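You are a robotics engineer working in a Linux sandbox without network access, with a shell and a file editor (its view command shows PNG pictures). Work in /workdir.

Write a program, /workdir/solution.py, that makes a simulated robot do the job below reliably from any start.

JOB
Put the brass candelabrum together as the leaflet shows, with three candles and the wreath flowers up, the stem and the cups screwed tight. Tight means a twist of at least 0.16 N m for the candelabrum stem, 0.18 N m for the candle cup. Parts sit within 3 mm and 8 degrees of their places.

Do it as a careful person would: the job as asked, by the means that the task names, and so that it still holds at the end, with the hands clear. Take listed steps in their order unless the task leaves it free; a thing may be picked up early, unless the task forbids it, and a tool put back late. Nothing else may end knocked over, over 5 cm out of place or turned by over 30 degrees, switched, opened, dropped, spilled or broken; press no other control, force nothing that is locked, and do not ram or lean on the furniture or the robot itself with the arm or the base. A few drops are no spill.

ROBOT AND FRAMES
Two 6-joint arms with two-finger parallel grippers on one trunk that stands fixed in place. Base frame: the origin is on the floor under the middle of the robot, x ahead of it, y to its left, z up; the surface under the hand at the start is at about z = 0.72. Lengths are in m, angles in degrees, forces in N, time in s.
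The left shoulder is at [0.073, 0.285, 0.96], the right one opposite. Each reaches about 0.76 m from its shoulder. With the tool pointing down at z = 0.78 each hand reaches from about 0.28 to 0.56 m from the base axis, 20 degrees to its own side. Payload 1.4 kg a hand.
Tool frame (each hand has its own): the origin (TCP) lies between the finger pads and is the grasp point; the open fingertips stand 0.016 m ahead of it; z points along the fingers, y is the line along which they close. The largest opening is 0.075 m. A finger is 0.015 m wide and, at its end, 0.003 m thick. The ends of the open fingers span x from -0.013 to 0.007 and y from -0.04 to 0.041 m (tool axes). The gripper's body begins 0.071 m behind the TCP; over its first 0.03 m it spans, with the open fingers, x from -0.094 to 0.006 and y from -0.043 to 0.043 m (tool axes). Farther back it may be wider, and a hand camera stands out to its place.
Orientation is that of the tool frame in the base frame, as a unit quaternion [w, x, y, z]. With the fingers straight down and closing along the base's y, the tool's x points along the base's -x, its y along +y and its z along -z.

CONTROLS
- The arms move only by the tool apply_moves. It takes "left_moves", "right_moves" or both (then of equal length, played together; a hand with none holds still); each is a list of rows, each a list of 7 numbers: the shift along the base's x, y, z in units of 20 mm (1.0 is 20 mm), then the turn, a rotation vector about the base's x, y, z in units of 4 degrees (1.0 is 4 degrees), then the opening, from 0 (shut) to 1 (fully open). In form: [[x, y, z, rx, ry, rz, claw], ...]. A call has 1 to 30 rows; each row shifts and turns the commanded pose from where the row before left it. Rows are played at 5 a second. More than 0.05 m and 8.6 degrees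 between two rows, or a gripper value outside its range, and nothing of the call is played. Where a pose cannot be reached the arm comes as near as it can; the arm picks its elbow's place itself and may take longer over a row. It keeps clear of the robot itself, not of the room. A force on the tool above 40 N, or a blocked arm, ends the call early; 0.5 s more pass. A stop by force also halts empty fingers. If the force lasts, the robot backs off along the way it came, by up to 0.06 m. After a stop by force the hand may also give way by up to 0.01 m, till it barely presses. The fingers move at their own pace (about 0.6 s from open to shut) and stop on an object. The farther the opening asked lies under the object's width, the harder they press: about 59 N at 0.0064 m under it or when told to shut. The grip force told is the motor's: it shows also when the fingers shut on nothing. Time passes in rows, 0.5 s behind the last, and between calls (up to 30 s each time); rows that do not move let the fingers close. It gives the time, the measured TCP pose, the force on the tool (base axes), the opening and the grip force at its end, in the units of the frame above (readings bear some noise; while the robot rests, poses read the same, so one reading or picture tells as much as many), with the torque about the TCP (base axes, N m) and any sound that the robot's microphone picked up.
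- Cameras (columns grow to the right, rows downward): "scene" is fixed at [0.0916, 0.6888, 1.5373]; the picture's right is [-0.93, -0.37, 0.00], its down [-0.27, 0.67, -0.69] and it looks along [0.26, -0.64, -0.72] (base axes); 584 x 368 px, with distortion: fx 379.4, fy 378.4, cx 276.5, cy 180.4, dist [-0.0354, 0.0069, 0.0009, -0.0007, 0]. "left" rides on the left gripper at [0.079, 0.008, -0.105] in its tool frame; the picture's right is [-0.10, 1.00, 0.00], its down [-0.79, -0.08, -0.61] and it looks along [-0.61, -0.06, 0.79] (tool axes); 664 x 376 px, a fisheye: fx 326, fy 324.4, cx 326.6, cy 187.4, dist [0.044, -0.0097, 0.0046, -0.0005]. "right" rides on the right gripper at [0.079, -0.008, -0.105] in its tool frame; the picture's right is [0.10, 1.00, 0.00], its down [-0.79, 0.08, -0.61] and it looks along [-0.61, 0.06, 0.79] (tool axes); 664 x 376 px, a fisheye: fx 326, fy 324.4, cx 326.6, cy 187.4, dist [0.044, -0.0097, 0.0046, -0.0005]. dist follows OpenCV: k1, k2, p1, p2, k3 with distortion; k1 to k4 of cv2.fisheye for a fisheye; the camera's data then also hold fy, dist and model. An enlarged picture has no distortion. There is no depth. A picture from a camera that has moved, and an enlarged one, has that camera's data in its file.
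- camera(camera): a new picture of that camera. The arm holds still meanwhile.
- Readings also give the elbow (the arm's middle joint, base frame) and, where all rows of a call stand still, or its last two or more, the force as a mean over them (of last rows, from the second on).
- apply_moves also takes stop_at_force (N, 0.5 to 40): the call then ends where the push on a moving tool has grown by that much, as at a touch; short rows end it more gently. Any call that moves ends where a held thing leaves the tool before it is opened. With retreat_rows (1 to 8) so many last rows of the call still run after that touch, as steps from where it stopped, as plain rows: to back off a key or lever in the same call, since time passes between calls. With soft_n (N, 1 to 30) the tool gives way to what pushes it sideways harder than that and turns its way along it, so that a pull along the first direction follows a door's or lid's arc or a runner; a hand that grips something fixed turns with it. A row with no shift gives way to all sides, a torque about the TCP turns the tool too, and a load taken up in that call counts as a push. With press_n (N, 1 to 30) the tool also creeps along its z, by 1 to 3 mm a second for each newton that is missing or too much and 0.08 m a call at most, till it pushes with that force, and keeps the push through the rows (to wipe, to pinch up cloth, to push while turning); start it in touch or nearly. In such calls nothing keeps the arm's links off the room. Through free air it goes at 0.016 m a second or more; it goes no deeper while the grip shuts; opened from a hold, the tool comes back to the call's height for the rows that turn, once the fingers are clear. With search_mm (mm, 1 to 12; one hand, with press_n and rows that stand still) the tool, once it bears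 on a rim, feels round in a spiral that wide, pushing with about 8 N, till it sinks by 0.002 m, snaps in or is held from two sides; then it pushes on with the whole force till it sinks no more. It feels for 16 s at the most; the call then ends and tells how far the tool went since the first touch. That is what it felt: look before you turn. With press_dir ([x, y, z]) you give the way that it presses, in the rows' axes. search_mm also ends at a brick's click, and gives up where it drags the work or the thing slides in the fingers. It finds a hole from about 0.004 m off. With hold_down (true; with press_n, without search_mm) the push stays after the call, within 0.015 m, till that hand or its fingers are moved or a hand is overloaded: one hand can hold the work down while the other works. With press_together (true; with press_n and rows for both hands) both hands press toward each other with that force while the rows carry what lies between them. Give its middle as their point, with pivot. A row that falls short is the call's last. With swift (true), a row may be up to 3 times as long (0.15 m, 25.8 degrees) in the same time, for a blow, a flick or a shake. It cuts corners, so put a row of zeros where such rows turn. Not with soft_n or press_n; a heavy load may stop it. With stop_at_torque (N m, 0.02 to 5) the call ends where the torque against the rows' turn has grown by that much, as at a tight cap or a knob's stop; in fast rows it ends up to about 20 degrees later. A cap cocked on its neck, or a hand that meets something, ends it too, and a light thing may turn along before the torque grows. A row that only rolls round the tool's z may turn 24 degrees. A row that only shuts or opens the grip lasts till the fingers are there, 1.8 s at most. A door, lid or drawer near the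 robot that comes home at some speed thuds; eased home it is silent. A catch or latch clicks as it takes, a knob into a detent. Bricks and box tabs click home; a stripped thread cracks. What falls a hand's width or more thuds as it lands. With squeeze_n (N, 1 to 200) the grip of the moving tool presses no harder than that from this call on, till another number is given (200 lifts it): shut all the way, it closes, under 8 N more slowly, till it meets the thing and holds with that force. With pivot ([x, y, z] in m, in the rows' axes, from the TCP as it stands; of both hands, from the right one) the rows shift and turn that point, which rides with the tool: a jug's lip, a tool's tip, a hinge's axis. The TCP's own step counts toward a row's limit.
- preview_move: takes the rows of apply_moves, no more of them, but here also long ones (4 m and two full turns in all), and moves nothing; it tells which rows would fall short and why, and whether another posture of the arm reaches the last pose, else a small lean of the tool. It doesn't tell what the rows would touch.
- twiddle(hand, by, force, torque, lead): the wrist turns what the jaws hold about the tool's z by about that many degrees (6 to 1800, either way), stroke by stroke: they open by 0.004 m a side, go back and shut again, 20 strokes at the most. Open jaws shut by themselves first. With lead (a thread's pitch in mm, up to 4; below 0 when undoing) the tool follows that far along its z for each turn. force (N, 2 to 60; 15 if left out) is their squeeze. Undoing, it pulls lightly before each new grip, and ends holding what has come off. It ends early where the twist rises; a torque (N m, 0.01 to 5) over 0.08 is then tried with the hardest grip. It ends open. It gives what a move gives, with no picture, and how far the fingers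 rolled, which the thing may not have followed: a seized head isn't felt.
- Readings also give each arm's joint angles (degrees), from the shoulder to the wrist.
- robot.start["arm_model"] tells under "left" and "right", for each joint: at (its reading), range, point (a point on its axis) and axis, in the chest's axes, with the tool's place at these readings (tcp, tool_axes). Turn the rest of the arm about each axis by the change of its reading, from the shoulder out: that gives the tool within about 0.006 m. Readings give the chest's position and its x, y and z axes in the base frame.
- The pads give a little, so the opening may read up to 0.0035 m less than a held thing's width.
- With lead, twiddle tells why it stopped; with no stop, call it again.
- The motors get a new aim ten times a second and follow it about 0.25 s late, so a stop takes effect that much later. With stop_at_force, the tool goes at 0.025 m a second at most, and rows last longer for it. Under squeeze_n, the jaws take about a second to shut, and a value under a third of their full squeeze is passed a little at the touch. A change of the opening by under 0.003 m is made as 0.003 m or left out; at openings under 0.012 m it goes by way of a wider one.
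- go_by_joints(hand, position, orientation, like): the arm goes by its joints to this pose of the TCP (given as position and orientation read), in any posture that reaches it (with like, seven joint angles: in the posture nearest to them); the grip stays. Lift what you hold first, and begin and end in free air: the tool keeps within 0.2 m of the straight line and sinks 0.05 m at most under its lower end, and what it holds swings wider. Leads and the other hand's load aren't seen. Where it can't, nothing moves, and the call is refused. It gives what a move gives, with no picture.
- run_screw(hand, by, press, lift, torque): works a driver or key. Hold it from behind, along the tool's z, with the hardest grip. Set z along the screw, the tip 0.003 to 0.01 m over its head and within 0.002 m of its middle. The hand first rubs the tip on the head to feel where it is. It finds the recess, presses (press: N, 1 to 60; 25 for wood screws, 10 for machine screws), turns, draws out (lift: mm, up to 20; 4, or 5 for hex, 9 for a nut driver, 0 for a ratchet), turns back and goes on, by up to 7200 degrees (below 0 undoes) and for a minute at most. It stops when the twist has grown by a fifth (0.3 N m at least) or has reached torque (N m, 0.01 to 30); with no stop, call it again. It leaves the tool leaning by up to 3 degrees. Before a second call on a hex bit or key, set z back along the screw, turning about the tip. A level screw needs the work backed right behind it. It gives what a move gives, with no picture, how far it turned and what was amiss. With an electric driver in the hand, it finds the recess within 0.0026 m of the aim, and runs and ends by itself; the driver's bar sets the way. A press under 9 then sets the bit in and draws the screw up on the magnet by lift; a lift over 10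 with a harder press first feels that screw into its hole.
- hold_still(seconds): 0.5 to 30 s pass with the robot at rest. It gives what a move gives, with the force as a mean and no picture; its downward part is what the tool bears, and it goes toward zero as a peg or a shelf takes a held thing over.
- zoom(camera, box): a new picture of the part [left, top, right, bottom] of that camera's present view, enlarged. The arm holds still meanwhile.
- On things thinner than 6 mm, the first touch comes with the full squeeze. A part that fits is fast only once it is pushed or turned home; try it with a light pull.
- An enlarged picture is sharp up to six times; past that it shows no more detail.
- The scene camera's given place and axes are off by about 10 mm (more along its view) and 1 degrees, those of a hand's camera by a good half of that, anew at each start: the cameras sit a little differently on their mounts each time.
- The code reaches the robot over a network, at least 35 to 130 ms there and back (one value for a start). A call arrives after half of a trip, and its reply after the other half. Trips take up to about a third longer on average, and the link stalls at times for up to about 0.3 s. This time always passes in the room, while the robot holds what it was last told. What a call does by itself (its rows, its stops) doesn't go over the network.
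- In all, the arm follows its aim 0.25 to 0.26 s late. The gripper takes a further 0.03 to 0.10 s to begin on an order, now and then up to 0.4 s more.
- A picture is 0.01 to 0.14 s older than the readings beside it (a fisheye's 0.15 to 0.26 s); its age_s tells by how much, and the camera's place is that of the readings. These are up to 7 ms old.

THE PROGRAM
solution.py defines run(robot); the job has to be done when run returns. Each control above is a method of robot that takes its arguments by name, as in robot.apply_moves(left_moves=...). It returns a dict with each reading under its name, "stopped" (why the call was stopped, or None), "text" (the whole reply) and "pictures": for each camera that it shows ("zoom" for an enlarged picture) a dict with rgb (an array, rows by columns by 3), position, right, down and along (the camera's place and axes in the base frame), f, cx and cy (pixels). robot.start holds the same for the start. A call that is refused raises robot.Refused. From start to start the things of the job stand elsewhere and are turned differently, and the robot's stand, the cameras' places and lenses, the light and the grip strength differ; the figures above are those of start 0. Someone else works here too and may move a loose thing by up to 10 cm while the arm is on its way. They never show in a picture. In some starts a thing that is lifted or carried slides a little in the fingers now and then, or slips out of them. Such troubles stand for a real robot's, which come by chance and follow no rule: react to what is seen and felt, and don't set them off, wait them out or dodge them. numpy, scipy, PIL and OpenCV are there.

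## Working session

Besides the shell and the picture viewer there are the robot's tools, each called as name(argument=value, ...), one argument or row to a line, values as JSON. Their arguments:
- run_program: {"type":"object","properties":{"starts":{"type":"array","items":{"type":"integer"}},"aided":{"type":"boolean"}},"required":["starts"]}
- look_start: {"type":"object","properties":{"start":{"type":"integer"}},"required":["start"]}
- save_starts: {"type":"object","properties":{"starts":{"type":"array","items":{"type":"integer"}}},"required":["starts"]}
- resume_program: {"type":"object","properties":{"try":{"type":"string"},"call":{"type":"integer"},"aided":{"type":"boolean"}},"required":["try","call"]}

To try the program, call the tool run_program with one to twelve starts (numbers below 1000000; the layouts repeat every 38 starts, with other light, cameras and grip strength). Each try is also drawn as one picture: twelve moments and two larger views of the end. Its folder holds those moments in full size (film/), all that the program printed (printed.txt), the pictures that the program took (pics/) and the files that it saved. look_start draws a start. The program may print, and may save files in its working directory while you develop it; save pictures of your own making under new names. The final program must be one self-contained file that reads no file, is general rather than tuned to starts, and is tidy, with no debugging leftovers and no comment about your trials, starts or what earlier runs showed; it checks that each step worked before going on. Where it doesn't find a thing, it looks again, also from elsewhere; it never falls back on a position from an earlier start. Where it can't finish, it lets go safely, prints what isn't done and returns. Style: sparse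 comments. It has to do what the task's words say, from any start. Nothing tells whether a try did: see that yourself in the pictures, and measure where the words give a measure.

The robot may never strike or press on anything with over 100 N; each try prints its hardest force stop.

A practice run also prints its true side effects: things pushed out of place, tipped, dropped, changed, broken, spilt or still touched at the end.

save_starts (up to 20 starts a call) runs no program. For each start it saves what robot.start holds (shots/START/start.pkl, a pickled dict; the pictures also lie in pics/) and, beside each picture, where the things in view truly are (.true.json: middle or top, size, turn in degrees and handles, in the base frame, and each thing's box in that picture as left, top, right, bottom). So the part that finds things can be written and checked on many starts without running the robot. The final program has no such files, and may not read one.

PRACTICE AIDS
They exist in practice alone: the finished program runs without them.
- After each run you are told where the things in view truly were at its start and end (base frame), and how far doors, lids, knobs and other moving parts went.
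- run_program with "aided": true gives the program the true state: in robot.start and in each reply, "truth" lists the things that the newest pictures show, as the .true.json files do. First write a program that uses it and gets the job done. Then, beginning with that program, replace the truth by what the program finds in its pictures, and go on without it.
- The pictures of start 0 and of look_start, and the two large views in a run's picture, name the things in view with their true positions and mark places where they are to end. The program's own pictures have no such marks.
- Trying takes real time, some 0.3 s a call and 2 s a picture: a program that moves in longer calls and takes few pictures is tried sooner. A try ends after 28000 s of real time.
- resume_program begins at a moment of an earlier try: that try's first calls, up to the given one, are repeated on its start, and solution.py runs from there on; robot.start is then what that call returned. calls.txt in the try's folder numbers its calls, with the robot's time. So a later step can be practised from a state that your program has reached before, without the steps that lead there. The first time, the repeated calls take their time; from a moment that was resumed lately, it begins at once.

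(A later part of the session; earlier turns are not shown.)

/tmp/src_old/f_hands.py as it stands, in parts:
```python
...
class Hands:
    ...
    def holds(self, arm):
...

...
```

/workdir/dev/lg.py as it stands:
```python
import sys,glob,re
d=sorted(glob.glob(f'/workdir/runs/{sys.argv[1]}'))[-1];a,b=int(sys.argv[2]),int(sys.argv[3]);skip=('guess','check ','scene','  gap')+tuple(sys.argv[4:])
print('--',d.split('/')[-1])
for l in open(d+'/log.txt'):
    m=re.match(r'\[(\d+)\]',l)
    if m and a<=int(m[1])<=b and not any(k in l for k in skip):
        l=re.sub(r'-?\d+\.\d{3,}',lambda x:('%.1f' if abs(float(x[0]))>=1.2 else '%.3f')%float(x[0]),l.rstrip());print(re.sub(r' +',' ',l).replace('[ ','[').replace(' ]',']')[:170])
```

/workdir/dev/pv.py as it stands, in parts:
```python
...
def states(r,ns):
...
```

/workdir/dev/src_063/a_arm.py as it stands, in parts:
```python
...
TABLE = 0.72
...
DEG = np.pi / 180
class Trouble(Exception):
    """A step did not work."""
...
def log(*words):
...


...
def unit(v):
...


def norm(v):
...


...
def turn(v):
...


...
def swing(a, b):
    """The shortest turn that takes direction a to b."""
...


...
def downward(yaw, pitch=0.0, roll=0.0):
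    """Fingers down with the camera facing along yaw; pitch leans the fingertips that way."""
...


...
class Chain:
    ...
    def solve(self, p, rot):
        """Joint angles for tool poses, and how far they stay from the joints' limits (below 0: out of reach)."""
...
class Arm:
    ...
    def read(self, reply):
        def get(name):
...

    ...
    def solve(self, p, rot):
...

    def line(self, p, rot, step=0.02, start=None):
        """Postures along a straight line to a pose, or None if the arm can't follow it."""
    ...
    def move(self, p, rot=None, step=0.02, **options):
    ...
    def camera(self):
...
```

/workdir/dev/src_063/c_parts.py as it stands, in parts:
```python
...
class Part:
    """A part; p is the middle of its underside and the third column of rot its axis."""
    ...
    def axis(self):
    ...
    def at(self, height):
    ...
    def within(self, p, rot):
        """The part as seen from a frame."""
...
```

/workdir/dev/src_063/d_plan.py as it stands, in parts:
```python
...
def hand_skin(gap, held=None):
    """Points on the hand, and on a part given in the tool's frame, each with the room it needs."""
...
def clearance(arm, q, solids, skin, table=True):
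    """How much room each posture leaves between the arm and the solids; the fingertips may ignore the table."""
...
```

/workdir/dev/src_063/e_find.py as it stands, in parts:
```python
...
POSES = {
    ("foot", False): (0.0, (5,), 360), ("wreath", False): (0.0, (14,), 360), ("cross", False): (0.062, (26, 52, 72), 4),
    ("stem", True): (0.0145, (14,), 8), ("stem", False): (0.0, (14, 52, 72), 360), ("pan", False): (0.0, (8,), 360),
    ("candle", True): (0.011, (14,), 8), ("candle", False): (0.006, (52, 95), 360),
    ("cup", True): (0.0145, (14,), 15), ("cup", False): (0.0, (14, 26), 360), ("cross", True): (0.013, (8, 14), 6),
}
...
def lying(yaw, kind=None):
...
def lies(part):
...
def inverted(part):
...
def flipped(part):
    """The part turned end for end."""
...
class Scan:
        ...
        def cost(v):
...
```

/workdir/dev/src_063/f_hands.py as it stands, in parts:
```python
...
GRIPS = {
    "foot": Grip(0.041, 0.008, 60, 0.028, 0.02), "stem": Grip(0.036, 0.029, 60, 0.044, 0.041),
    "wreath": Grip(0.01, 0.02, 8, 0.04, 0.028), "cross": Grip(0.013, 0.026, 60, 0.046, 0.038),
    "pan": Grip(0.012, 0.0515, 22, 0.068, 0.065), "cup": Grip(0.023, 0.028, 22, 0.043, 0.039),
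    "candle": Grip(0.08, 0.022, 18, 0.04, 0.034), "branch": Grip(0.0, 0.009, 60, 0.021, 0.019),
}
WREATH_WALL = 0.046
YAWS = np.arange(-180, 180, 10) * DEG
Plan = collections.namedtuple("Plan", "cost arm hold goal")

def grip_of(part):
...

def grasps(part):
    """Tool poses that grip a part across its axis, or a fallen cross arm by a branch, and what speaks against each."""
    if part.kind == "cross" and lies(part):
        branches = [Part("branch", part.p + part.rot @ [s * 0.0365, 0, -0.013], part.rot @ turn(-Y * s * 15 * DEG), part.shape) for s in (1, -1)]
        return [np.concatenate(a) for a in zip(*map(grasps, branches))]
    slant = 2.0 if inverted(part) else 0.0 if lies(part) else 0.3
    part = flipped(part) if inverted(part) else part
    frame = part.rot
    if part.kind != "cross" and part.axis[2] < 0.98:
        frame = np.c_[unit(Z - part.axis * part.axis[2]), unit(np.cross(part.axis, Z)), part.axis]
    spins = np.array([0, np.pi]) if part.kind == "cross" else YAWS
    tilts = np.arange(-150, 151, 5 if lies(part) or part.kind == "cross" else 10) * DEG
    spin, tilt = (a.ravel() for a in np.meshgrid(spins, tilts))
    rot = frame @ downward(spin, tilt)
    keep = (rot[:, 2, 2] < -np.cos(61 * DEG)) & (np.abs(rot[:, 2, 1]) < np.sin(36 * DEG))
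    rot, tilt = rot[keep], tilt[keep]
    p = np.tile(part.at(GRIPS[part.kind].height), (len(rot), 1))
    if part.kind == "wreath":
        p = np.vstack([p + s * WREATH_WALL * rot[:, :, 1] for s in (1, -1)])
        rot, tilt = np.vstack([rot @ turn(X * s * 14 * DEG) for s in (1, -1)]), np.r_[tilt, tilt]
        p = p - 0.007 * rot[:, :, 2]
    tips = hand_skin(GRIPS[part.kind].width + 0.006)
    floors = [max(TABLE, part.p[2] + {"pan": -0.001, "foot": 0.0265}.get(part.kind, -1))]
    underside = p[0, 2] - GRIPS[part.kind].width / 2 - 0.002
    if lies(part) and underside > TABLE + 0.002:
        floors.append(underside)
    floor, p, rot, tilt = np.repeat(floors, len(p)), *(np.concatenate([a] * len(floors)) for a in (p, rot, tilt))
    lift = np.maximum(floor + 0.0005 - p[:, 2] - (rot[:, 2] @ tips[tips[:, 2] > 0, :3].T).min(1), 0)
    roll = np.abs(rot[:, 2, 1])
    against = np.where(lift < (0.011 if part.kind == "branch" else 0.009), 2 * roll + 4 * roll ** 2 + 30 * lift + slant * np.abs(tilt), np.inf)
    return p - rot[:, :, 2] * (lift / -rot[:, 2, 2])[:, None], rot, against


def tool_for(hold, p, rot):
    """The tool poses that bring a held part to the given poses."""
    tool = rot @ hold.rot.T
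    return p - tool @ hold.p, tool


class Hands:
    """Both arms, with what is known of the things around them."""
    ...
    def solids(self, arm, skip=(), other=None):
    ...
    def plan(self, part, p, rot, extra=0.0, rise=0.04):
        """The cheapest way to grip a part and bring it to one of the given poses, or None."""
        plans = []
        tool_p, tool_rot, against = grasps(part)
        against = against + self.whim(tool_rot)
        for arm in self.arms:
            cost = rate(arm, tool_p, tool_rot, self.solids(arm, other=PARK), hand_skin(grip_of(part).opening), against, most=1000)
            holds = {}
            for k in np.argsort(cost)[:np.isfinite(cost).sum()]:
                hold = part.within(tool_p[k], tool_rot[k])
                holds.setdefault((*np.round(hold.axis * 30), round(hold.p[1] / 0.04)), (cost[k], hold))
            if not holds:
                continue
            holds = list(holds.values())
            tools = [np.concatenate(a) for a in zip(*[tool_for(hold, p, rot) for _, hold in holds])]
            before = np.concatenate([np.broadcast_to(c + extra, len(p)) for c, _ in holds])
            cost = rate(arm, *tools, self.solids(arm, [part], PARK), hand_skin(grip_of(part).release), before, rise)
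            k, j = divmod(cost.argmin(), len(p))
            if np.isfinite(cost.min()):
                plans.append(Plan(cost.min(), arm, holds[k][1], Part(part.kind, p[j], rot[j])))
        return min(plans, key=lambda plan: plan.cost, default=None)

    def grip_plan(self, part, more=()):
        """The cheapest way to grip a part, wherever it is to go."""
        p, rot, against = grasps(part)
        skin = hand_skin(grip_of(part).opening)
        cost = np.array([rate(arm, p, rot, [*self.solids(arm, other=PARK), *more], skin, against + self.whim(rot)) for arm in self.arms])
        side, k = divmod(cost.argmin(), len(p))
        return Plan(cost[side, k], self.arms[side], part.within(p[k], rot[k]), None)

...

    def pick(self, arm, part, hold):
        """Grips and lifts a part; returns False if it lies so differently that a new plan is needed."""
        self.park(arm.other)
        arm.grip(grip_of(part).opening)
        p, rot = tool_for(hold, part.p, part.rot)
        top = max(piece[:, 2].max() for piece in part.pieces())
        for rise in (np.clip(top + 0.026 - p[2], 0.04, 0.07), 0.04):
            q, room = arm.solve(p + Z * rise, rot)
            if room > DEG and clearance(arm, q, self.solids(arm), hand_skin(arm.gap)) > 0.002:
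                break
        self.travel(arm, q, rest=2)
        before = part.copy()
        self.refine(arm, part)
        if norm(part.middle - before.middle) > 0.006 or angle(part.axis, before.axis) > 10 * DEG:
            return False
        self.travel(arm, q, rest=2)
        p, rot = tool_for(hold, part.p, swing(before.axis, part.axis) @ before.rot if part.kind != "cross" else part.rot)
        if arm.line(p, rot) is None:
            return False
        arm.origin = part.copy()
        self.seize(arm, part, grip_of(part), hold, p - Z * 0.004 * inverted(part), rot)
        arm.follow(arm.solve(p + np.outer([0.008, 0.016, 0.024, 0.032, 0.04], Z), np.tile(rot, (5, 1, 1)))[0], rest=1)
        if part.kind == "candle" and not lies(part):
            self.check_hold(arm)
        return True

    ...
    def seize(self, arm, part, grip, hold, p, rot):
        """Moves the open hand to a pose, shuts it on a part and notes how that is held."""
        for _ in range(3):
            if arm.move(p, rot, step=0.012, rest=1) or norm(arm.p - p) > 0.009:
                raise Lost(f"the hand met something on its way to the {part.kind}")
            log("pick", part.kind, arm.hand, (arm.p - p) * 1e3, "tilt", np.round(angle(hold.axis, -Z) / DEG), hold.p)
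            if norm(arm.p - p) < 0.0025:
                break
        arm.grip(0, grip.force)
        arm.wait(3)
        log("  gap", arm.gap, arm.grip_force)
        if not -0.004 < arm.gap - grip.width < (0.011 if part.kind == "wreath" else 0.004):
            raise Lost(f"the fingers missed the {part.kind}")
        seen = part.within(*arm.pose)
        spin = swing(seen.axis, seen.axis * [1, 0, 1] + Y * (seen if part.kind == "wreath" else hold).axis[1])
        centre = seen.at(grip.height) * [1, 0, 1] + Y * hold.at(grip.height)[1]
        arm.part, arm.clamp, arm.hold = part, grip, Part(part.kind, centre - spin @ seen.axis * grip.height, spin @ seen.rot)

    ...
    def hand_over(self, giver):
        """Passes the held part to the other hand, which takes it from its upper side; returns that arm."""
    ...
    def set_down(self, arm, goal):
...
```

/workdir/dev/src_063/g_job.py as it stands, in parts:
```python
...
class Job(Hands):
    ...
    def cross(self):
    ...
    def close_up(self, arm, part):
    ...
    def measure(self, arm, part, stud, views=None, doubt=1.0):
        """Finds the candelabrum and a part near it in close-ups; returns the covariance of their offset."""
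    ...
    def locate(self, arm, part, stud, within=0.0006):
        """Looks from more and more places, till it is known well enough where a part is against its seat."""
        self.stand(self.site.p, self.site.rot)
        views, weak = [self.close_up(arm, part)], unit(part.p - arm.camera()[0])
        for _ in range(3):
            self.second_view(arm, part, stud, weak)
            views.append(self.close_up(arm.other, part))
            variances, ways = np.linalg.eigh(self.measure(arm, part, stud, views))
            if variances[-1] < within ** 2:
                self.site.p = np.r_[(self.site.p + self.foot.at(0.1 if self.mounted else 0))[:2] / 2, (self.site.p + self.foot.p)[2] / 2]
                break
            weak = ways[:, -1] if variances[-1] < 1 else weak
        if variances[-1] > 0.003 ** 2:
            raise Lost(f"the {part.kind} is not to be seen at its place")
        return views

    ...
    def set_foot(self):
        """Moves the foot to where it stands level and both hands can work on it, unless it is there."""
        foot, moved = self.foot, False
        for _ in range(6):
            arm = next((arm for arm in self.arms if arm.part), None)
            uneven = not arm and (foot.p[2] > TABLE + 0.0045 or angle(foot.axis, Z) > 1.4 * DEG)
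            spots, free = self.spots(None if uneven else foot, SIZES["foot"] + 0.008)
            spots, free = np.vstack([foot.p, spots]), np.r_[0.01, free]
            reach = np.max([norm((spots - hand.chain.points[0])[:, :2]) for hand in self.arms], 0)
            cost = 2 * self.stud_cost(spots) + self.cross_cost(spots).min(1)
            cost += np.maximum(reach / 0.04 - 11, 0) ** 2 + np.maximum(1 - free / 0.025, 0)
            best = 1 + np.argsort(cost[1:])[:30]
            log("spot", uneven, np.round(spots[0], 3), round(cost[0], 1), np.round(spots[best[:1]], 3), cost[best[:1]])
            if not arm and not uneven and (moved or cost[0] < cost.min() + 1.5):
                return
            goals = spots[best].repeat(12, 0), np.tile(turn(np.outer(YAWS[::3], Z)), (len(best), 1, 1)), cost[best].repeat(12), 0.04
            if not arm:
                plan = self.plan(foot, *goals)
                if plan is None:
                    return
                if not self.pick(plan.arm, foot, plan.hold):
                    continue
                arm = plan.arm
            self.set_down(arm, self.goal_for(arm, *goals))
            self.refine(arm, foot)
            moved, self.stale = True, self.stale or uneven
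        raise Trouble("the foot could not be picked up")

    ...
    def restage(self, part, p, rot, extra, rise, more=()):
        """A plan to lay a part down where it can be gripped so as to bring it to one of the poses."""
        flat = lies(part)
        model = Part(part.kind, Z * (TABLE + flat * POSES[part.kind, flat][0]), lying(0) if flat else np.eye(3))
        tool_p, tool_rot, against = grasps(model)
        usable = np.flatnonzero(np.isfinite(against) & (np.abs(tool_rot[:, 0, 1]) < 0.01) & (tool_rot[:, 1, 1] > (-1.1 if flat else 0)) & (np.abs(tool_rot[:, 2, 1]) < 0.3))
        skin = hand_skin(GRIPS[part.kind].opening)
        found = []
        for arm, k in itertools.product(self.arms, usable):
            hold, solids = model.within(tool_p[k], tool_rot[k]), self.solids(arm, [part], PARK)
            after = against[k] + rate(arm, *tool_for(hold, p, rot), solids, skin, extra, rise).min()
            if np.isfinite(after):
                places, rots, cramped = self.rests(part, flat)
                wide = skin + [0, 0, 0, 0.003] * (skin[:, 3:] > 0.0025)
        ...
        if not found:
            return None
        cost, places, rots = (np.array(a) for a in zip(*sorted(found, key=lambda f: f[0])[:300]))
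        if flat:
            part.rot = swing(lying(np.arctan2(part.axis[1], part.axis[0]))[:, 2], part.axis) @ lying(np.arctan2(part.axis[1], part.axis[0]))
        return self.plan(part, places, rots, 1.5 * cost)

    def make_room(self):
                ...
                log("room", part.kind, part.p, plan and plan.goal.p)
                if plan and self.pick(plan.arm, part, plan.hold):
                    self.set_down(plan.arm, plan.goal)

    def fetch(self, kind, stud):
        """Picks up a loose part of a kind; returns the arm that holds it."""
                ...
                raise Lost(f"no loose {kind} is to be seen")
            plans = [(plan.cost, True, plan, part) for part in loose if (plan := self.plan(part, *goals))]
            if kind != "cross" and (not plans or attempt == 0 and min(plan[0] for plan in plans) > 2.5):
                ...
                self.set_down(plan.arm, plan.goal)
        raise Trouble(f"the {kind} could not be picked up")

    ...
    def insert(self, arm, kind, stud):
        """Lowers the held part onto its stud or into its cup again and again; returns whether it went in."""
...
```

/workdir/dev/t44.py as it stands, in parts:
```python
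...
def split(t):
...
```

```bash
cd /workdir && cat dev/tr.py dev/t48.py; python3 dev/lg.py 063_start2 494 503 check guess watch | cut -c1-200; python3 dev/t48.py 063_start2 498 503; python3 dev/tr.py 063_start2 "candle cup" 498 510 | cut -c1-220
```

```text
exec(open('/workdir/dev/pv.py').read().split("if __name__")[0])
r,name,a,b=sys.argv[1],sys.argv[2],int(sys.argv[3]),int(sys.argv[4]);seen=[];last=None
for n,j in states(r,range(a,b+1)).items():
    arm=max(j.arms,key=lambda a:a.reply['time'])
    if arm.reply['time']==last: continue
    last=arm.reply['time'];new=[]
    for t in arm.reply.get('truth',[]):
        if t['name'].endswith(name):
            c=np.array(t['centre'])
            if not any(norm(s[0]-c)<.002 and abs(s[1]-t['tilt'])<2 for s in seen): seen.append((c,t['tilt']));new.append((t['centre'],t['tilt']))
    if new: print(n,arm.hand[0],np.round(arm.p,3),arm.gap,new,(arm.reply['stopped'] or '')[:30],[l[:60] for l in arm.reply['text'].splitlines() if 'sound' in l or 'thud' in l] or '')
exec(open('/workdir/dev/pv.py').read().split("if __name__")[0])
r=sys.argv[1];S=states(r,range(int(sys.argv[2]),int(sys.argv[3])+1));last=None
import re
for n,j in S.items():
    a=max(j.arms,key=lambda a:a.reply['time']);t=a.reply['text']
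    if a.reply['time']==last: continue
    last=a.reply['time'];snd=[l[:90] for l in t.splitlines() if re.search('sound|thud|click|heard|crack',l)]
    print(n,a.hand[0],np.round(a.p,3),'F',a.force,'clr',round(float(clearance(a,a.q,j.solids(a),hand_skin(a.gap)))*1e3,1),snd or '',(a.reply['stopped'] or '')[:40])
-- 063_start2
[494] == done ('cup', 0)
[494] plan cup 1 [np.float64(0.73)] right (array([0.32 , -0.155, 0.824]), array([0., 0., 1.]))
[497] poses [0.96] [(array([-0.52, 0.86, 0.]), np.float64(0.734))]
[497] refine cup 1 0.96 [0.022 1.189 -0.333] [-0.52 0.86 0.]
[498] pick cup right [0.572 -0.336 0.229] tilt 45.0 [-0.016 0. 0.020]
[500] DROP cup 5
[501] !! setback ('cup', 1) the cup slipped out
498 r [ 0.353 -0.443  0.737] F [ 0.4 -0.2  2.1] clr -0.6  
499 r [ 0.352 -0.442  0.736] F [-1.4  0.2  1.8] clr -2.8  
500 r [ 0.352 -0.442  0.736] F [-0.6  0.8  2.3] clr -1.6  
501 r [ 0.353 -0.444  0.777] F [ 0.1 -0.1 -2. ] clr -11.4 ['heard: thud, thud, thud, thud'] 
502 l [0.253 0.388 0.997] F [-0.1  0.1 -1.1] clr 24.0  
503 r [ 0.353 -0.444  0.777] F [ 1.3  0.5 -1.9] clr -11.5  
498 r [ 0.353 -0.443  0.737] 0.0433 [([0.363, -0.449, 0.734], 90), ([0.377, -0.268, 0.734], 90), ([0.332, -0.065, 0.858], 0)]  
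501 r [ 0.353 -0.444  0.777] 0.0 [([1.379, 1.023, 0.015], 90)]  ['heard: thud, thud, thud, thud']
502 l [0.253 0.388 0.997] 0.0385 [([1.385, 1.168, 0.015], 90)]  
503 r [ 0.353 -0.444  0.777] 0.0 [([1.39, 1.281, 0.015], 90)]  
504 r [ 0.353 -0.445  0.778] 0.0139 [([1.394, 1.373, 0.015], 90)]  
505 r [ 0.356 -0.445  0.826] 0.0139 [([1.397, 1.42, 0.015], 90)]  
```

```bash
cd /workdir && python3 dev/lg.py 063_start4 683 702 check guess watch | cut -c1-200; python3 dev/t48.py 063_start4 695 702; python3 dev/tr.py 063_start4 "candle cup" 695 706 | cut -c1-220
```

```text
-- 063_start4
[683] == done ('cup', 1)
[683] plan cup -1 [np.float64(5.27), np.float64(5.63)] right (array([0.335, -0.084, 0.821]), array([0., 0., 1.]))
[687] poses [0.7] [(array([1. , 0.02, 0.07]), np.float64(0.744))]
[692] poses [0.89 0.41] [(array([1. , 0.02, -0.02]), np.float64(0.744)), (array([-1. , 0.01, 0.02]), np.float64(0.747))]
[692] refine cup 3 0.89 [0.725 2.1 1.7] [1. 0.02 -0.02]
[694] pick cup right [-1.8 -0.389 7.4] tilt 50.0 [0.018 -0. 0.015]
[695] pick cup right [-1.5 -0.399 7.1] tilt 50.0 [0.018 -0. 0.015]
[696] pick cup right [-2.0 -0.365 6.7] tilt 50.0 [0.018 -0. 0.015]
[700] !! setback ('cup', -1) the cup slipped out
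695 r [ 0.304 -0.251  0.751] F [ 3.2 -0.4  4. ] clr -2.7  
696 r [ 0.304 -0.251  0.751] F [4.6 1.2 4.7] clr -3.0  
697 r [ 0.303 -0.252  0.751] F [-1.  -1.3  6. ] clr -3.4  
698 r [ 0.303 -0.252  0.751] F [0.4 0.3 5.3] clr -3.3  
699 r [ 0.317 -0.249  0.769] F [ 4.   0.2 -2. ] clr 4.8  
700 r [ 0.251 -0.276  0.837] F [-0.5  0.7  0.9] clr -11.7 ['heard: thud, thud'] stopped in row 5 (right hand): the held 
701 l [0.252 0.391 1.   ] F [-0.2  1.3  0.7] clr 24.0  
702 r [ 0.251 -0.276  0.838] F [ 0.  -0.5  0.8] clr -11.9  
695 r [ 0.304 -0.251  0.751] 0.0432 [([0.347, 0.094, 0.834], 0), ([0.348, 0.006, 0.858], 0), ([0.313, -0.251, 0.743], 90)]  
699 r [ 0.317 -0.249  0.769] 0.0285 [([0.327, -0.248, 0.759], 84)]  
700 r [ 0.251 -0.276  0.837] 0.0 [([0.175, -0.524, 0.015], 80)] stopped in row 5 (right hand): ['heard: thud, thud']
701 l [0.252 0.391 1.   ] 0.0435 [([0.143, -0.51, 0.015], 90)]  
702 r [ 0.251 -0.276  0.838] 0.0 [([0.127, -0.505, 0.015], 90)]  
```

```bash
cd /workdir && cat > dev/txt.py <<'EOF'
import sys;ARGS=sys.argv[1:];sys.argv=['']
__name__='x';exec(open('dev/pv.py').read())
r=ARGS[0]
for n,j in states(r,[int(a) for a in ARGS[1:]]).items():
    a=max(j.arms,key=lambda a:a.reply['time'])
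    print(n,a.hand,np.round(a.motor/DEG),[l[:260] for l in a.reply['text'].splitlines() if not l.startswith(('left_','right_','chest','time'))])
EOF
python3 dev/txt.py 063_start4 694 699 700; python3 dev/t49.py '063*' | cut -c1-200 | head -50
```

```text
694 right [ 9. 64. 82. 73. 88.  4.] ["right joints allow a turn about the tool's z of: [110.0, -120.0]"]
699 right [ 9. 58. 84. 71. 87.  3.] ["right joints allow a turn about the tool's z of: [110.0, -120.0]"]
700 right [  6.  38. 106.  71.  89.   1.] ["right joints allow a turn about the tool's z of: [120.0, -120.0]", 'heard: thud, thud', 'stopped in row 5 (right hand): the held thing left the tool; the commanded pose is now the measured one']
063_start10 280 drip pan [[0.448, -0.339, 0.768]] -> [ 0.452 -0.336  0.726] 0 hand [ 0.48 -0.29  0.8 ]
063_start10 595 ['heard: thud']
063_start10 595 candle cup [[0.644, 0.069, 0.781]] -> [0.57  0.078 0.735] 90 hand [0.57 0.05 0.93]
063_start10 746 ['heard: thud']
063_start10 746 table candle [[0.577, -0.118, 0.832]] -> [ 0.49  -0.171  0.731] 90 hand [ 0.54 -0.13  0.97]
063_start10 855 table candle [[0.49, -0.171, 0.731], [0.606, -0.188, 0.829]] -> [ 0.486 -0.162  0.731] 90 hand [ 0.6  -0.18  0.98]
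063_start10 855 table candle [[0.49, -0.171, 0.731], [0.606, -0.188, 0.829]] -> [ 0.497 -0.219  0.731] 90 hand [ 0.6  -0.18  0.98]
063_start11 78 drip pan [[0.346, 0.098, 0.726]] -> [0.348 0.048 0.726] 0 hand [0.49 0.07 0.8 ]
063_start11 434 drip pan [[0.268, 0.025, 0.768]] -> [0.308 0.059 0.726] 0 hand [0.41 0.03 0.86]
063_start11 536 drip pan [[0.469, 0.201, 0.819]] -> [0.469 0.2   0.827] 4 hand [0.41 0.03 0.83]
063_start11 539 drip pan [[0.414, 0.034, 0.825], [0.469, 0.2, 0.827]] -> [0.469 0.201 0.819] 0 hand [0.41 0.03 0.85]
063_start11 557 drip pan [[0.415, 0.033, 0.833], [0.47, 0.2, 0.819]] -> [0.47  0.2   0.827] 4 hand [0.41 0.03 0.83]
063_start11 560 drip pan [[0.415, 0.033, 0.825], [0.47, 0.2, 0.827]] -> [0.471 0.2   0.819] 0 hand [0.41 0.03 0.85]
063_start11 777 candle cup [[0.434, -0.154, 0.78]] -> [ 0.448 -0.151  0.735] 69 hand [ 0.4  -0.09  0.83]
063_start11 1106 ['heard: thud']
063_start11 1106 table candle [[0.557, -0.09, 0.824]] -> [ 0.54  -0.01   0.777] 0 hand [0.53 0.05 0.95]
063_start11 1209 table candle [[0.423, 0.02, 0.903]] -> [ 0.409 -0.091  0.731] 90 hand [0.41 0.03 0.96]
063_start2 284 drip pan [[0.299, -0.34, 0.775]] -> [ 0.326 -0.32   0.736] 9 hand [ 0.33 -0.29  0.81]
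063_start2 501 ['heard: thud, thud, thud, thud']
063_start2 501 candle cup [[0.363, -0.448, 0.735]] -> [1.379 1.023 0.015] 90 hand [ 0.35 -0.44  0.78]
063_start2 502 candle cup [[1.379, 1.023, 0.015]] -> [1.385 1.168 0.015] 90 hand [0.25 0.39 1.  ]
063_start2 503 candle cup [[1.385, 1.168, 0.015]] -> [1.39  1.281 0.015] 90 hand [ 0.35 -0.44  0.78]
063_start2 504 candle cup [[1.39, 1.281, 0.015]] -> [1.394 1.373 0.015] 90 hand [ 0.35 -0.44  0.78]
063_start2 505 candle cup [[1.394, 1.373, 0.015]] -> [1.397 1.42  0.015] 90 hand [ 0.36 -0.45  0.83]
063_start3 408 drip pan [[0.338, 0.091, 0.833], [0.426, -0.063, 0.819]] -> [ 0.426 -0.063  0.827] 4 hand [0.33 0.1  0.84]
063_start3 411 drip pan [[0.338, 0.091, 0.825], [0.426, -0.063, 0.827]] -> [ 0.426 -0.063  0.819] 0 hand [0.33 0.1  0.85]
063_start3 539 ['heard: thud']
063_start3 539 candle cup [[0.419, -0.149, 0.774]] -> [ 0.571 -0.104  0.735] 90 hand [ 0.4  -0.09  0.87]
063_start3 785 table candle [[0.535, -0.235, 0.825]] -> [ 0.535 -0.236  0.783] 0 hand [ 0.53 -0.19  0.9 ]
063_start3 884 ['heard: thud']
063_start3 884 table candle [[0.538, -0.31, 0.826]] -> [ 0.644 -0.276  0.734] 90 hand [ 0.58 -0.24  0.96]
063_start4 559 candle cup [[0.241, -0.28, 0.773]] -> [ 0.314 -0.251  0.743] 90 hand [ 0.36 -0.22  0.82]
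063_start4 700 ['heard: thud, thud']
063_start4 700 candle cup [[0.327, -0.248, 0.759]] -> [ 0.175 -0.524  0.015] 80 hand [ 0.25 -0.28  0.84]
063_start4 701 candle cup [[0.175, -0.524, 0.015]] -> [ 0.143 -0.51   0.015] 90 hand [0.25 0.39 1.  ]
063_start4 702 candle cup [[0.143, -0.51, 0.015]] -> [ 0.127 -0.505  0.015] 90 hand [ 0.25 -0.28  0.84]
063_start8 293 drip pan [[0.412, -0.269, 0.769]] -> [ 0.415 -0.272  0.726] 0 hand [ 0.4  -0.22  0.81]
063_start8 1013 ['heard: thud']
063_start8 1013 table candle [[0.499, -0.256, 0.825]] -> [ 0.578 -0.206  0.731] 90 hand [ 0.45 -0.2   0.95]
063_start8 1112 ['heard: thud']
063_start8 1112 table candle [[0.505, -0.331, 0.825]] -> [ 0.457 -0.218  0.777] 0 hand [ 0.43 -0.18  0.93]
```

```bash
cd /workdir && python3 dev/lg.py 063_start11 318 425 check guess watch measure | cut -c1-110 | head -40; python3 dev/lg.py 063_start11 835 960 check guess watch | cut -c1-190 | head -40
```

```text
-- 063_start11
[318] sits cross [-0.236 1.6 -0.554] 0.8
[318] == done ('cross', 0)
[318] plan pan 1 [np.float64(1.25), np.float64(0.39), np.float64(0.36)] left (array([0.470, 0.192, 0.815]), ar
[323] poses [1.] [(array([0., 0., 1.]), np.float64(0.727))]
[323] refine pan 1 1.0 [-1.115 0.562 1.4] [0. 0. 1.]
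[324] pick pan left [0.910 -0.404 -0.488] tilt 0.0 [0. -0. 0.015]
[337] peck [0. 0.] [0.5 0.3 -0.7] [1.6 0. 3.4]
[344] peck [0.2 0.1] [-1.8 0.5 -0.4] [1.9 -0.7 2.9]
[351] peck [-0.3 0.2] [0. -0.1 -0.6] [0.2 0.1 2.2]
[358] peck [-0.3 0.2] [-2.1 0.3 -0.3] [-1.8 0.1 2.2]
[365] peck [-0.7 0.3] [-1.8 0.1 -0.3] [2.2 -0.3 4.]
[372] peck [-1.1 0.3] [1.2 -0.6 -0.8] [3.7 -0.6 2.8]
[382] peck [-0.8 0.2] [-1.3 -1.5 -0.2] [1.4 -1.9 3.5]
[389] peck [-1.1 -0.1] [-1.6 -0.4 -0.1] [0.8 -0.9 2.2]
[396] peck [-1.4 -0.2] [-0.3 -0.4 -0.3] [1.3 -0.9 3.7]
[403] peck [-1.5 -0.3] [-0.6 -0.4 -0.2] [4.8 -1.9 2.1]
[410] peck [-1.6 -0.4] [-1.8 0.3 -0.2] [0.8 0.2 2.9]
[417] peck [-1.9 -0.3] [0.9 0.7 -11.3] [-1. 0.3 1.4]
[420] down [0.9 1. -11.2] [3.6 -0.5 -2.1]
[425] sits pan [0.536 0.235 0.027] 0.7
[425] == done ('pan', 1)
[425] plan pan -1 [np.float64(0.51), np.float64(0.46)] left (array([0.415, 0.025, 0.815]), array([0., 0., 1.])
-- 063_start11
[839] candelabrum 0.74 [1.017 0.681 0.742]
[839] restage cup -1 [np.float64(1.89)] right (array([0.352, -0.384, 0.735]), array([0.973 , 0.231, 0.]))
[842] poses [0.51] [(array([0.99, 0.15, 0.]), np.float64(0.736))]
[847] poses [0.98 0.18] [(array([0.93, 0.09, 0.35]), np.float64(0.735)), (array([-0.92, -0.13, -0.36]), np.float64(0.736))]
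[847] refine cup 3 0.98 [-0.689 0.592 0.672] [0.93 0.09 0.35]
[847] plan cup -1 [np.float64(3.3)] right (array([0.409, 0.026, 0.820]), array([0., 0., 1.]))
[850] poses [0.97] [(array([0.93, 0.1 , 0.35]), np.float64(0.735))]
[850] refine cup 1 0.97 [-0.698 2.6 -0.539] [0.93 0.1 0.35]
[851] pick cup right [-2.7 -1.7 1.4] tilt 85.0 [0.023 0. 0.011]
[852] pick cup right [-2.4 -1.8 1.5] tilt 85.0 [0.023 0. 0.011]
[853] pick cup right [-2.4 -1.9 1.5] tilt 85.0 [0.023 0. 0.011]
[863] measure cup 2 [0.93 0.75 0.86] 6.4 sd [0.3 0.3 0.2] hold [-6.9 0.1 2.9] [-0. 22.8 0.6] base [0.1 -1.9 -1.5] [-0.3 0.2 0.3]
[863] measure pan 2 [0.96 0.73 0.87] 2.1 sd [0.3 0.2 0.2] hold [-0.1 0.1 0.3] [-0. 0.2 0.1] base [-0.1 -0.3 -0.1] [0.4 -0.2 0.1]
[863] sits pan [-0.267 0.587 0.316] 0.6
[863] !! setback ('cup', -1) the right hand cannot reach [0.409 0.012 0.841]
[935] candelabrum 0.8 [-0.185 2.3 1.6]
[935] restage cup -1 [np.float64(4.03)] right (array([0.326, 0.239, 0.735]), array([0.795, 0.607, 0.]))
[938] poses [1.] [(array([1. , 0.1, 0.]), np.float64(0.734))]
[938] refine cup 1 1.0 [-0.181 0.549 -0.440] [1. 0.1 0.]
[939] pick cup right [-0.565 -0.389 -0.476] tilt 135.0 [0.016 0. -0.013]
[948] plan cup -1 [np.float64(4.98)] left (array([0.409, 0.027, 0.821]), array([0., 0., 1.]))
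[953] poses [0.98] [(array([0.78, 0.62, -0.]), np.float64(0.735))]
[953] refine cup 1 0.98 [5.5 0.100 0.752] [0.78 0.62 -0.]
[954] pick cup left [-1.5 0.061 -0.525] tilt 80.0 [0.023 -0. 0.005]
[957] !! setback ('cup', -1) the cup slipped out
```

```bash
cd /workdir && python3 dev/tr.py 063_start11 "candle cup" 950 960 | cut -c1-200; python3 dev/t48.py 063_start11 953 957; grep -E "^\[95[4-7]\]" runs/063_start11/log.txt; echo; python3 dev/lg.py 063_start4 104 115 check guess watch | cut -c1-150; grep -E "^\[11[0-5]\] +gap" runs/063_start4/log.txt; python3 dev/tr.py 063_start4 "drip pan" 110 117 | cut -c1-200; python3 dev/t48.py 063_start4 111 115; echo;  python3 dev/lg.py 063_start8 641 880 check guess watch poses| cut -c1-170 | head -30
```

```text
950 r [ 0.253 -0.391  0.998] 0.0394 [([0.347, 0.256, 0.735], 90), ([0.473, 0.199, 0.834], 0), ([0.444, 0.116, 0.858], 0)]  
957 l [0.351 0.255 0.778] 0.0 [([0.344, 0.257, 0.735], 90)] stopped in row 6 (left hand):  
953 l [0.342 0.254 0.775] F [-0.9  1.8  1.1] clr 13.7  
954 l [0.348 0.255 0.736] F [-3.4 -0.5  2.7] clr -0.3  
955 l [0.348 0.255 0.736] F [-0.9 -0.6  2.2] clr -3.1  
956 l [0.348 0.255 0.736] F [-1.2 -0.2  2.2] clr -0.6  
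957 l [0.351 0.255 0.778] F [-0.3  0.  -0.1] clr -15.0  stopped in row 6 (left hand): the held t
[954] pick cup left [-1.5094  0.0606 -0.5252] tilt 80.0 [ 0.0227 -0.      0.0055]
[956]   gap 0.0284 19.8
[957] !! setback ('cup', -1) the cup slipped out

-- 063_start4
[108] room pan [0.267 -0.124 0.729] [0.444 0.16 0.72]
[111] poses [0.93] [(array([-0.36, 0.01, 0.93]), np.float64(0.734))]
[111] refine pan 1 0.93 [1.5 -3.5 0.770] [-0.36 0.01 0.93]
[112] pick pan left [-0.562 1.2 -0.220] tilt 40.0 [0.008 -0. 0.019]
[115] !! setback ('stem', 0) the pan slipped out
[114]   gap 0.0504 17.7
110 l [ 0.265 -0.121  0.787] 0.0678 [([0.278, -0.124, 0.731], 22), ([0.404, -0.362, 0.726], 0), ([0.29, -0.349, 0.726], 0)]  
113 l [ 0.266 -0.124  0.747] 0.0504 [([0.275, -0.124, 0.731], 23)]  
115 l [ 0.27  -0.128  0.793] 0.0354 [([0.277, -0.137, 0.731], 22)] stopped in row 6 (left hand):  
111 l [ 0.265 -0.121  0.787] F [-2.1  4.6  1. ] clr 12.0  
112 l [ 0.267 -0.124  0.749] F [-0.2  1.1  1.8] clr 1.6  
113 l [ 0.266 -0.124  0.747] F [ 0.   0.1 -0.4] clr -3.6  
114 l [ 0.266 -0.124  0.747] F [-1.5  3.1  3.9] clr -0.5  
115 l [ 0.27  -0.128  0.793] F [ 0.4 -2.4 -1.8] clr -6.0  stopped in row 6 (left hand): the held t

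-- 063_start8
[641] == done ('cup', 1)
[641] restage cup -1 [np.float64(0.3)] right None
[649] refine cup 3 0.98 [-0.210 0.089 0.089] [-0.01 -0. -1.]
[651] pick cup right [-3.1 -0.576 -0.076] tilt 180.0 [0. 0. -0.013]
[652] pick cup right [0.805 0.921 -0.088] tilt 180.0 [0. 0. -0.013]
[655] meeting 370 0 0
[655] !! setback ('cup', -1) the cup can't be passed from hand to hand
[689] candelabrum 0.78 [-0.067 0.073 0.109]
[696] !! setback ('cup', -1) the cup can't be brought to its place as it is held
[759] candelabrum 0.78 [0.093 -0.588 -0.510]
[766] refine cup 3 0.94 [-0.212 0.007 -0.134] [-0.01 -0. -1.]
[766] restage cup -1 [np.float64(2.95)] right None
[774] refine cup 3 0.99 [-0.086 -0.556 -0.449] [-0.01 -0. -1.]
[777] pick cup right [-0.613 -0.524 -3.0] tilt 180.0 [-0. 0. -0.013]
[778] pick cup right [-0.728 -0.226 -1.4] tilt 180.0 [-0. 0. -0.013]
[781] meeting 337 0 0
[781] !! setback ('cup', -1) the cup can't be passed from hand to hand
[852] candelabrum 0.75 [-0.265 0.214 -0.327]
[859] refine cup 3 0.93 [-0.660 0.169 -0.548] [-0.01 -0. -1.]
[859] restage cup -1 [np.float64(4.94)] right None
[868] refine cup 3 0.95 [0.507 0.440 0.216] [-0.01 -0. -1.]
[871] pick cup right [-0.625 -0.555 1.098] tilt 150.0 [-0.006 -0. -0.011]
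[874] !! setback ('cup', -1) the cup slipped out
```

```bash
cd /workdir && python3 dev/lg.py 063_start3 935 1052 check guess poses| cut -c1-190 | head -34; python3 dev/top.py 063_start3:1051 063_start4:692
```

```text
-- 063_start3
[943] candelabrum 0.78 [-0.854 0.388 -0.454]
[943] plan candle -1 [np.float64(0.37)] right (array([0.341, 0.099, 0.830]), array([0., 0., 1.]))
[946] refine candle 1 0.81 [0.370 0.309 -0.571] [0. 0. 1.]
[947] pick candle right [-2.1 0.479 0.570] tilt 20.0 [0.027 0. 0.075]
[951] hold [0.99 0.63 0.64 0.56 0.5 0.47] [-1, 6, 7, 17, 25, 29]
[954] watch left [0.91 -0.29 -0.31] 1.8
[956] measure candle 2 [0.96 0.82 0.92] 3.9 sd [0.3 0.3 3.1] hold [-0.4 0.7 0.5] [0.4 0.9 -0.2] base [0.1 -1.4 2.3] [0.1 0.1 -0.3]
[956] watch left [0.95 -0.15 -0.28] 1.84
[958] measure candle 3 [0.94 0.84 0.92] 3.7 sd [0.3 0.3 3.1] hold [-0.2 0.1 0.1] [0.1 0.1 -0.] base [0.3 0.5 -0.3] [-0.1 -0. 0.]
[958] watch left [0.92 -0.09 -0.39] 1.8
[960] measure candle 4 [0.93 0.84 0.93] 4.1 sd [0.3 0.2 3.1] hold [-0.2 0. 0.1] [0. 0. -0.] base [0.3 0.6 -0.4] [-0. 0. 0.]
[960] !! setback ('candle', -1) the candle is not to be seen at its place
[1026] candelabrum 0.82 [1.4 2.2 -2.3]
[1026] plan candle -1 [np.float64(2.0)] right (array([0.341, 0.100, 0.830]), array([0., 0., 1.]))
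[1029] refine candle 1 0.99 [1.3 -1.8 -4.7] [0. -0. 1.]
[1030] pick candle right [-1.9 0.994 -1.2] tilt 20.0 [0.027 -0. 0.075]
[1034] hold [1. 0.64 0.6 0.5 0.5 0.46] [1, 7, 11, 21, 25, 30]
[1037] watch left [0.91 -0.26 -0.33] 1.68
[1039] measure candle 2 [0.99 0.83 0.9] 3.9 sd [0.3 0.2 0.5] hold [-1.8 0.7 -0.1] [0. 1. -0.] base [0.2 -2.4 2.5] [0.3 -0. -0.1]
[1043] measure candle 2 [0.99 0.83 0.89] 2.6 sd [0.4 0.2 1.3] hold [-0. 0.1 0.] [0.1 0.1 -0.] base [0.1 0.9 0.] [0.1 -0. -0.]
[1043] peck [0. 0.] [0.1 0.7 -2.6] [2.5 4.8 1.3]
[1046] measure candle 2 [0.99 0.8 0.91] 2.5 sd [0.6 0.4 1.3] hold [0.1 0. -0.] [-0.1 0.2 0.] base [0.3 0.4 -0.1] [-0. -0.1 0.]
[1046] down [-0.7 -0.2 -20.6] [-0.7 0. 5.3]
[1051] measure candle 2 [0.99 0.91 0.94] 2.1 sd [0.6 0.4 0.5] hold [-0.3 -0.7 1.] [-0.6 0.6 0.2] base [0.3 0.2 -1.] [0. -0.1 -0.]
[1051] sits candle [-0.422 0.027 0.205] 0.8
[1051] == done ('candle', -1)
[1051] !! setback ('candle', 0) neither hand can bring a candle to its place
```

View /workdir/pics/s.png

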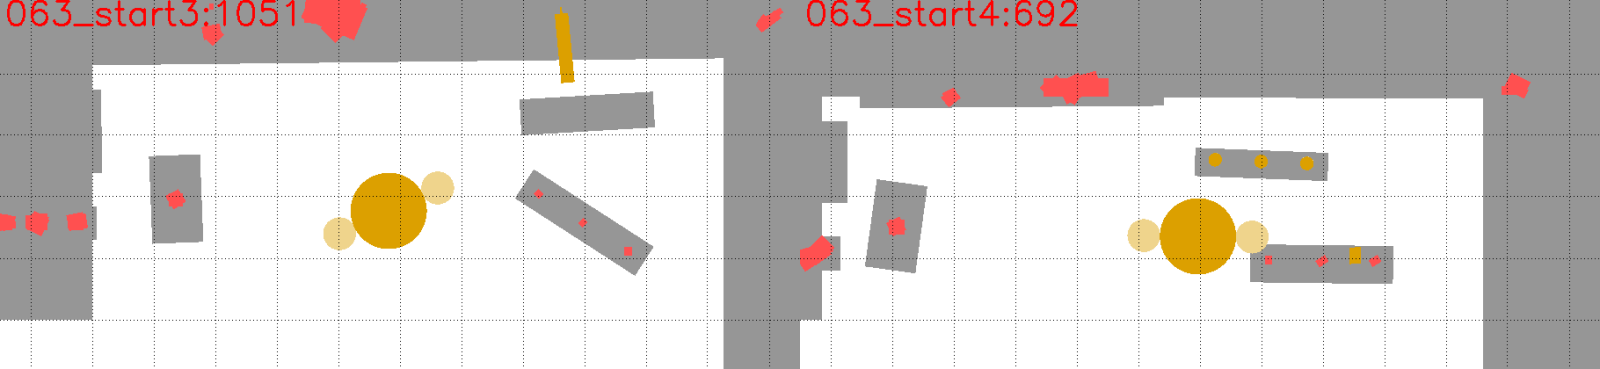

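```bash
cd /workdir && python3 - <<'EOF'
import sys;sys.path.insert(0,'dev');from ed import *
cut('f_hands','def grasps(part):','def tool_for','''def grasps(part):
    """Tool poses that grip a part across its axis, or a fallen cross arm by a branch, and what speaks against each."""
    grip = grip_of(part)
    options = [(part, grip.height, 0.0)]
    if part.kind == "cross" and lies(part):
        options = [(Part("branch", part.p + part.rot @ [s * 0.0365, 0, -0.013], part.rot @ turn(-Y * s * 15 * DEG), part.shape), 0.0, 0.0)
                   for s in (1, -1)]
    elif part.kind == "candle" and lies(part):
        options += [(part, 0.05, 0.6), (part, 0.096, 1.0), (part, 0.016, 1.5)]
    elif inverted(part):
        options = [(flipped(part), grip.height if part.kind == "pan" else part.height - grip.height, 0.0)]
    slant = 2.0 if inverted(part) and part.kind == "pan" else 0.0 if lies(part) else 0.3
    found = []
    for body, height, extra in options:
        floors = [max(TABLE, body.p[2] + {"pan": -0.001, "foot": 0.0265}.get(part.kind, -1))]
        underside = body.at(height)[2] - grip.width / 2 - 0.002
        if lies(part) and underside > TABLE + 0.002:
            floors.append(underside)
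        for floor in floors:
            p, rot, against = grasps_at(body, height, floor, slant)
            found.append((p, rot, against + extra))
    return [np.concatenate(a) for a in zip(*found)]


def grasps_at(part, height, floor, slant):
    """The grasps at one height along the part's axis that keep the fingertips above a floor."""
    frame = part.rot
    if part.kind != "cross" and part.axis[2] < 0.98:
        frame = np.c_[unit(Z - part.axis * part.axis[2]), unit(np.cross(part.axis, Z)), part.axis]
    spins = np.array([0, np.pi]) if part.kind == "cross" else YAWS
    tilts = np.arange(-150, 151, 5 if lies(part) or part.kind == "cross" else 10) * DEG
    spin, tilt = (a.ravel() for a in np.meshgrid(spins, tilts))
    rot = frame @ downward(spin, tilt)
    steep = (rot[:, 2, 2] < -np.cos(61 * DEG)) & (np.abs(rot[:, 2, 1]) < np.sin(36 * DEG))
    rot, tilt = rot[steep], tilt[steep]
    p = np.tile(part.at(height), (len(rot), 1))
    if part.kind == "wreath":
        p = np.vstack([p + s * WREATH_WALL * rot[:, :, 1] for s in (1, -1)])
        rot, tilt = np.vstack([rot @ turn(X * s * 14 * DEG) for s in (1, -1)]), np.r_[tilt, tilt]
        p = p - 0.007 * rot[:, :, 2]
    tips = hand_skin(GRIPS[part.kind].width + 0.006)
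    lift = np.maximum(floor + 0.0005 - p[:, 2] - (rot[:, 2] @ tips[tips[:, 2] > 0, :3].T).min(1), 0)
    roll = np.abs(rot[:, 2, 1])
    against = 2 * roll + 4 * roll ** 2 + 30 * lift + slant * np.abs(tilt)
    against[lift > (0.011 if part.kind == "branch" else 0.009)] = np.inf
    return p - rot[:, :, 2] * (lift / -rot[:, 2, 2])[:, None], rot, against


def hold_for(part, p, rot):
    """How a tool pose holds a part; a turned part is taken to face the hand with its x."""
    hold = part.within(p, rot)
    if part.kind not in ("cross", "wreath"):
        x = unit(np.cross(Y, hold.axis))
        x = -x if x[2] > 0 else x
        hold.rot = np.c_[x, np.cross(hold.axis, x), hold.axis]
    return hold


''')
sub('f_hands','"cost arm hold goal"','"cost arm part hold rot goal"')
sub('f_hands','''                hold = part.within(tool_p[k], tool_rot[k])
                holds.setdefault((*np.round(hold.axis * 30), round(hold.p[1] / 0.04)), (cost[k], hold))
''','''                hold = hold_for(part, tool_p[k], tool_rot[k])
                manner = *np.round(hold.axis * 30), round(hold.p[1] / 0.04), round(hold.p @ hold.axis / 0.015) * (part.kind == "candle")
                holds.setdefault(manner, (cost[k], hold, tool_rot[k]))
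''')
sub('f_hands','for _, hold in holds])]','for _, hold, _ in holds])]')
sub('f_hands','for c, _ in holds])','for c, *_ in holds])')
sub('f_hands','Plan(cost.min(), arm, holds[k][1], Part(part.kind, p[j], rot[j]))','Plan(cost.min(), arm, part, *holds[k][1:], Part(part.kind, p[j], rot[j]))')
sub('f_hands','Plan(cost[side, k], self.arms[side], part.within(p[k], rot[k]), None)','Plan(cost[side, k], self.arms[side], part, hold_for(part, p[k], rot[k]), rot[k], None)')
sub('f_hands','''    def pick(self, arm, part, hold):
        """Grips and lifts a part; returns False if it lies so differently that a new plan is needed."""
''','''    def pick(self, plan):
        """Grips and lifts a part; returns False if it lies so differently that a new plan is needed."""
        arm, part, hold = plan.arm, plan.part, plan.hold
        part.rot = plan.rot @ hold.rot
''')
sub('f_hands','''        if arm.line(p, rot) is None:
            return False
''','''        aside = p + np.outer([0, -0.0015, 0.0015, -0.003, 0.003], rot[:, 1])
        free = clearance(arm, arm.solve(aside + Z * 0.005, rot)[0], self.solids(arm), hand_skin(arm.gap))
        p = aside[np.minimum(np.round(free, 4), 0.0005).argmax()]
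        if arm.line(p, rot) is None:
            return False
''')
sub('f_hands','''        for _ in range(3):
            if arm.move(p, rot, step=0.012, rest=1) or norm(arm.p - p) > 0.009:
''','''        for limit in (0.009, 0.006, 0.0045):
            if arm.move(p, rot, step=0.012, rest=1) or norm(arm.p - p) > limit + 0.003 * inverted(part):
''')
sub('f_hands','p - Z * 0.004 * inverted(part), rot)','p - Z * 0.004 * (part.kind == "pan" and inverted(part)), rot)')
sub('g_job','if not self.pick(plan.arm, foot, plan.hold):','if not self.pick(plan):')
sub('g_job','if plan and self.pick(plan.arm, part, plan.hold):','if plan and self.pick(plan):')
sub('g_job','''        flat = lies(part)
        model''','''        flat = (part.kind, True) in POSES and part.axis[2] < 0.5
        model''')
sub('g_job','''        if flat:
            part.rot = swing(lying(np.arctan2(part.axis[1], part.axis[0]))[:, 2], part.axis) @ lying(np.arctan2(part.axis[1], part.axis[0]))
''','')
sub('g_job','''usable = np.flatnonzero(np.isfinite(against) & (np.abs(tool_rot[:, 0, 1]) < 0.01) & (tool_rot[:, 1, 1] > (-1.1 if flat else 0)) & (np.abs(tool_rot[:, 2, 1]) < 0.3))''',
'''closing = tool_rot[:, :, 1]
        usable = np.flatnonzero((against < 1) & (np.abs(closing[:, 0]) < 0.01) & (flat | (closing[:, 1] > 0)) & (np.abs(closing[:, 2]) < 0.3))''')
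cut('g_job','''            plans = [(plan.cost, True''','''        raise Trouble(f"the {kind} could not be picked up")''','''            plans = [(plan.cost, True, plan) for part in loose if (plan := self.plan(part, *goals))]
            if kind != "cross" and (not plans or attempt == 0 and min(cost for cost, *_ in plans) > 2.5):
                plans += [(plan.cost + 0.5, False, plan) for part in loose if (plan := self.restage(part, *goals))]
            plans = plans or [(plan.cost, False, plan) for part in loose if (plan := self.grip_plan(part)).cost < np.inf]
            if not plans:
                raise Trouble(f"neither hand can bring a {kind} to its place")
            _, direct, plan = min(plans, key=lambda choice: choice[0])
            log("plan" if direct else "restage", kind, stud, [round(plan[0], 2) for plan in plans], plan.arm.hand, plan.goal and (plan.goal.p, plan.goal.axis))
            if self.pick(plan):
                if direct:
                    return plan.arm
                if plan.goal is None:
                    return self.hand_over(plan.arm)
                self.set_down(plan.arm, plan.goal)
''')
sub('g_job','''            variances, ways = np.linalg.eigh(self.measure(arm, part, stud, views))
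''','''            variances, ways = np.linalg.eigh(self.measure(arm, part, stud, views) * np.outer(matters, matters))
''')
sub('g_job','''        views, weak = [self.close_up(arm, part)], unit(part.p - arm.camera()[0])
''','''        views, weak = [self.close_up(arm, part)], unit(part.p - arm.camera()[0])
        matters = [1, 1, 0.3 if part.kind == "candle" and part is arm.part else 1]
''')
EOF
cat > dev/t57.py <<'EOF'
# offline fetch planning at a state
import sys;ARGS=sys.argv[1:];sys.argv=['']
__name__='x';exec(open('dev/pv.py').read())
import time
class Stop(Exception): pass
for a in ARGS:
    r,n=a.split(':');j=states(r,[int(n)])[int(n)];j.setbacks=0
    def pick(plan): print('   hold',plan.hold.p,plan.hold.axis,'tool z',plan.rot[:,2]);raise Stop
    j.pick=pick;t=time.time()
    try: j.fetch(*j.step)
    except (Stop,Trouble) as e: print(a,e,round(time.time()-t),'s')
EOF
python3 dev/t57.py 063_start3:1051 063_start8:641 063_start4:683 063_start10:945 063_start11:1303 063_start8:1199 | cut -c1-200
```

```text
restage candle 0 [np.float64(3.75)] right (array([0.3337, 0.196 , 0.731 ]), array([0.9091, 0.4166, 0.    ]))
   hold [ 0.0113  0.     -0.0031] [-0.7071  0.      0.7071] tool z [ 0.7029  0.0671 -0.7081]
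063_start3:1051  16 s
restage cup -1 [np.float64(0.43)] right None
   hold [ 0.     -0.     -0.0198] [ 0. -0.  1.] tool z [-0.0111 -0.0008 -0.9999]
063_start8:641  11 s
plan cup -1 [np.float64(5.27), np.float64(5.63)] right (array([ 0.3352, -0.0841,  0.8212]), array([0., 0., 1.]))
   hold [0.0176 0.     0.0148] [-0.766  -0.     -0.6428] tool z [-0.5834 -0.0224 -0.8119]
063_start4:683  8 s
plan candle 0 [np.float64(0.96)] right (array([0.3584, 0.1605, 0.8549]), array([0., 0., 1.]))
   hold [-0.0693  0.      0.0475] [ 0.866 -0.    -0.5  ] tool z [ 0.454   0.2074 -0.8665]
063_start10:945  0 s
plan candle 0 [np.float64(1.74)] right (array([0.439 , 0.1081, 0.8542]), array([0., 0., 1.]))
   hold [-0.0453  0.      0.0283] [ 0.9063  0.     -0.4226] tool z [ 0.2756 -0.3197 -0.9066]
063_start11:1303  0 s
restage candle 0 [np.float64(2.69)] right (array([0.2727, 0.1762, 0.731 ]), array([0.6484, 0.7613, 0.    ]))
   hold [ 0.041   0.     -0.0208] [-0.8192  0.      0.5736] tool z [ 0.4876 -0.3011 -0.8195]
063_start8:1199  11 s
```

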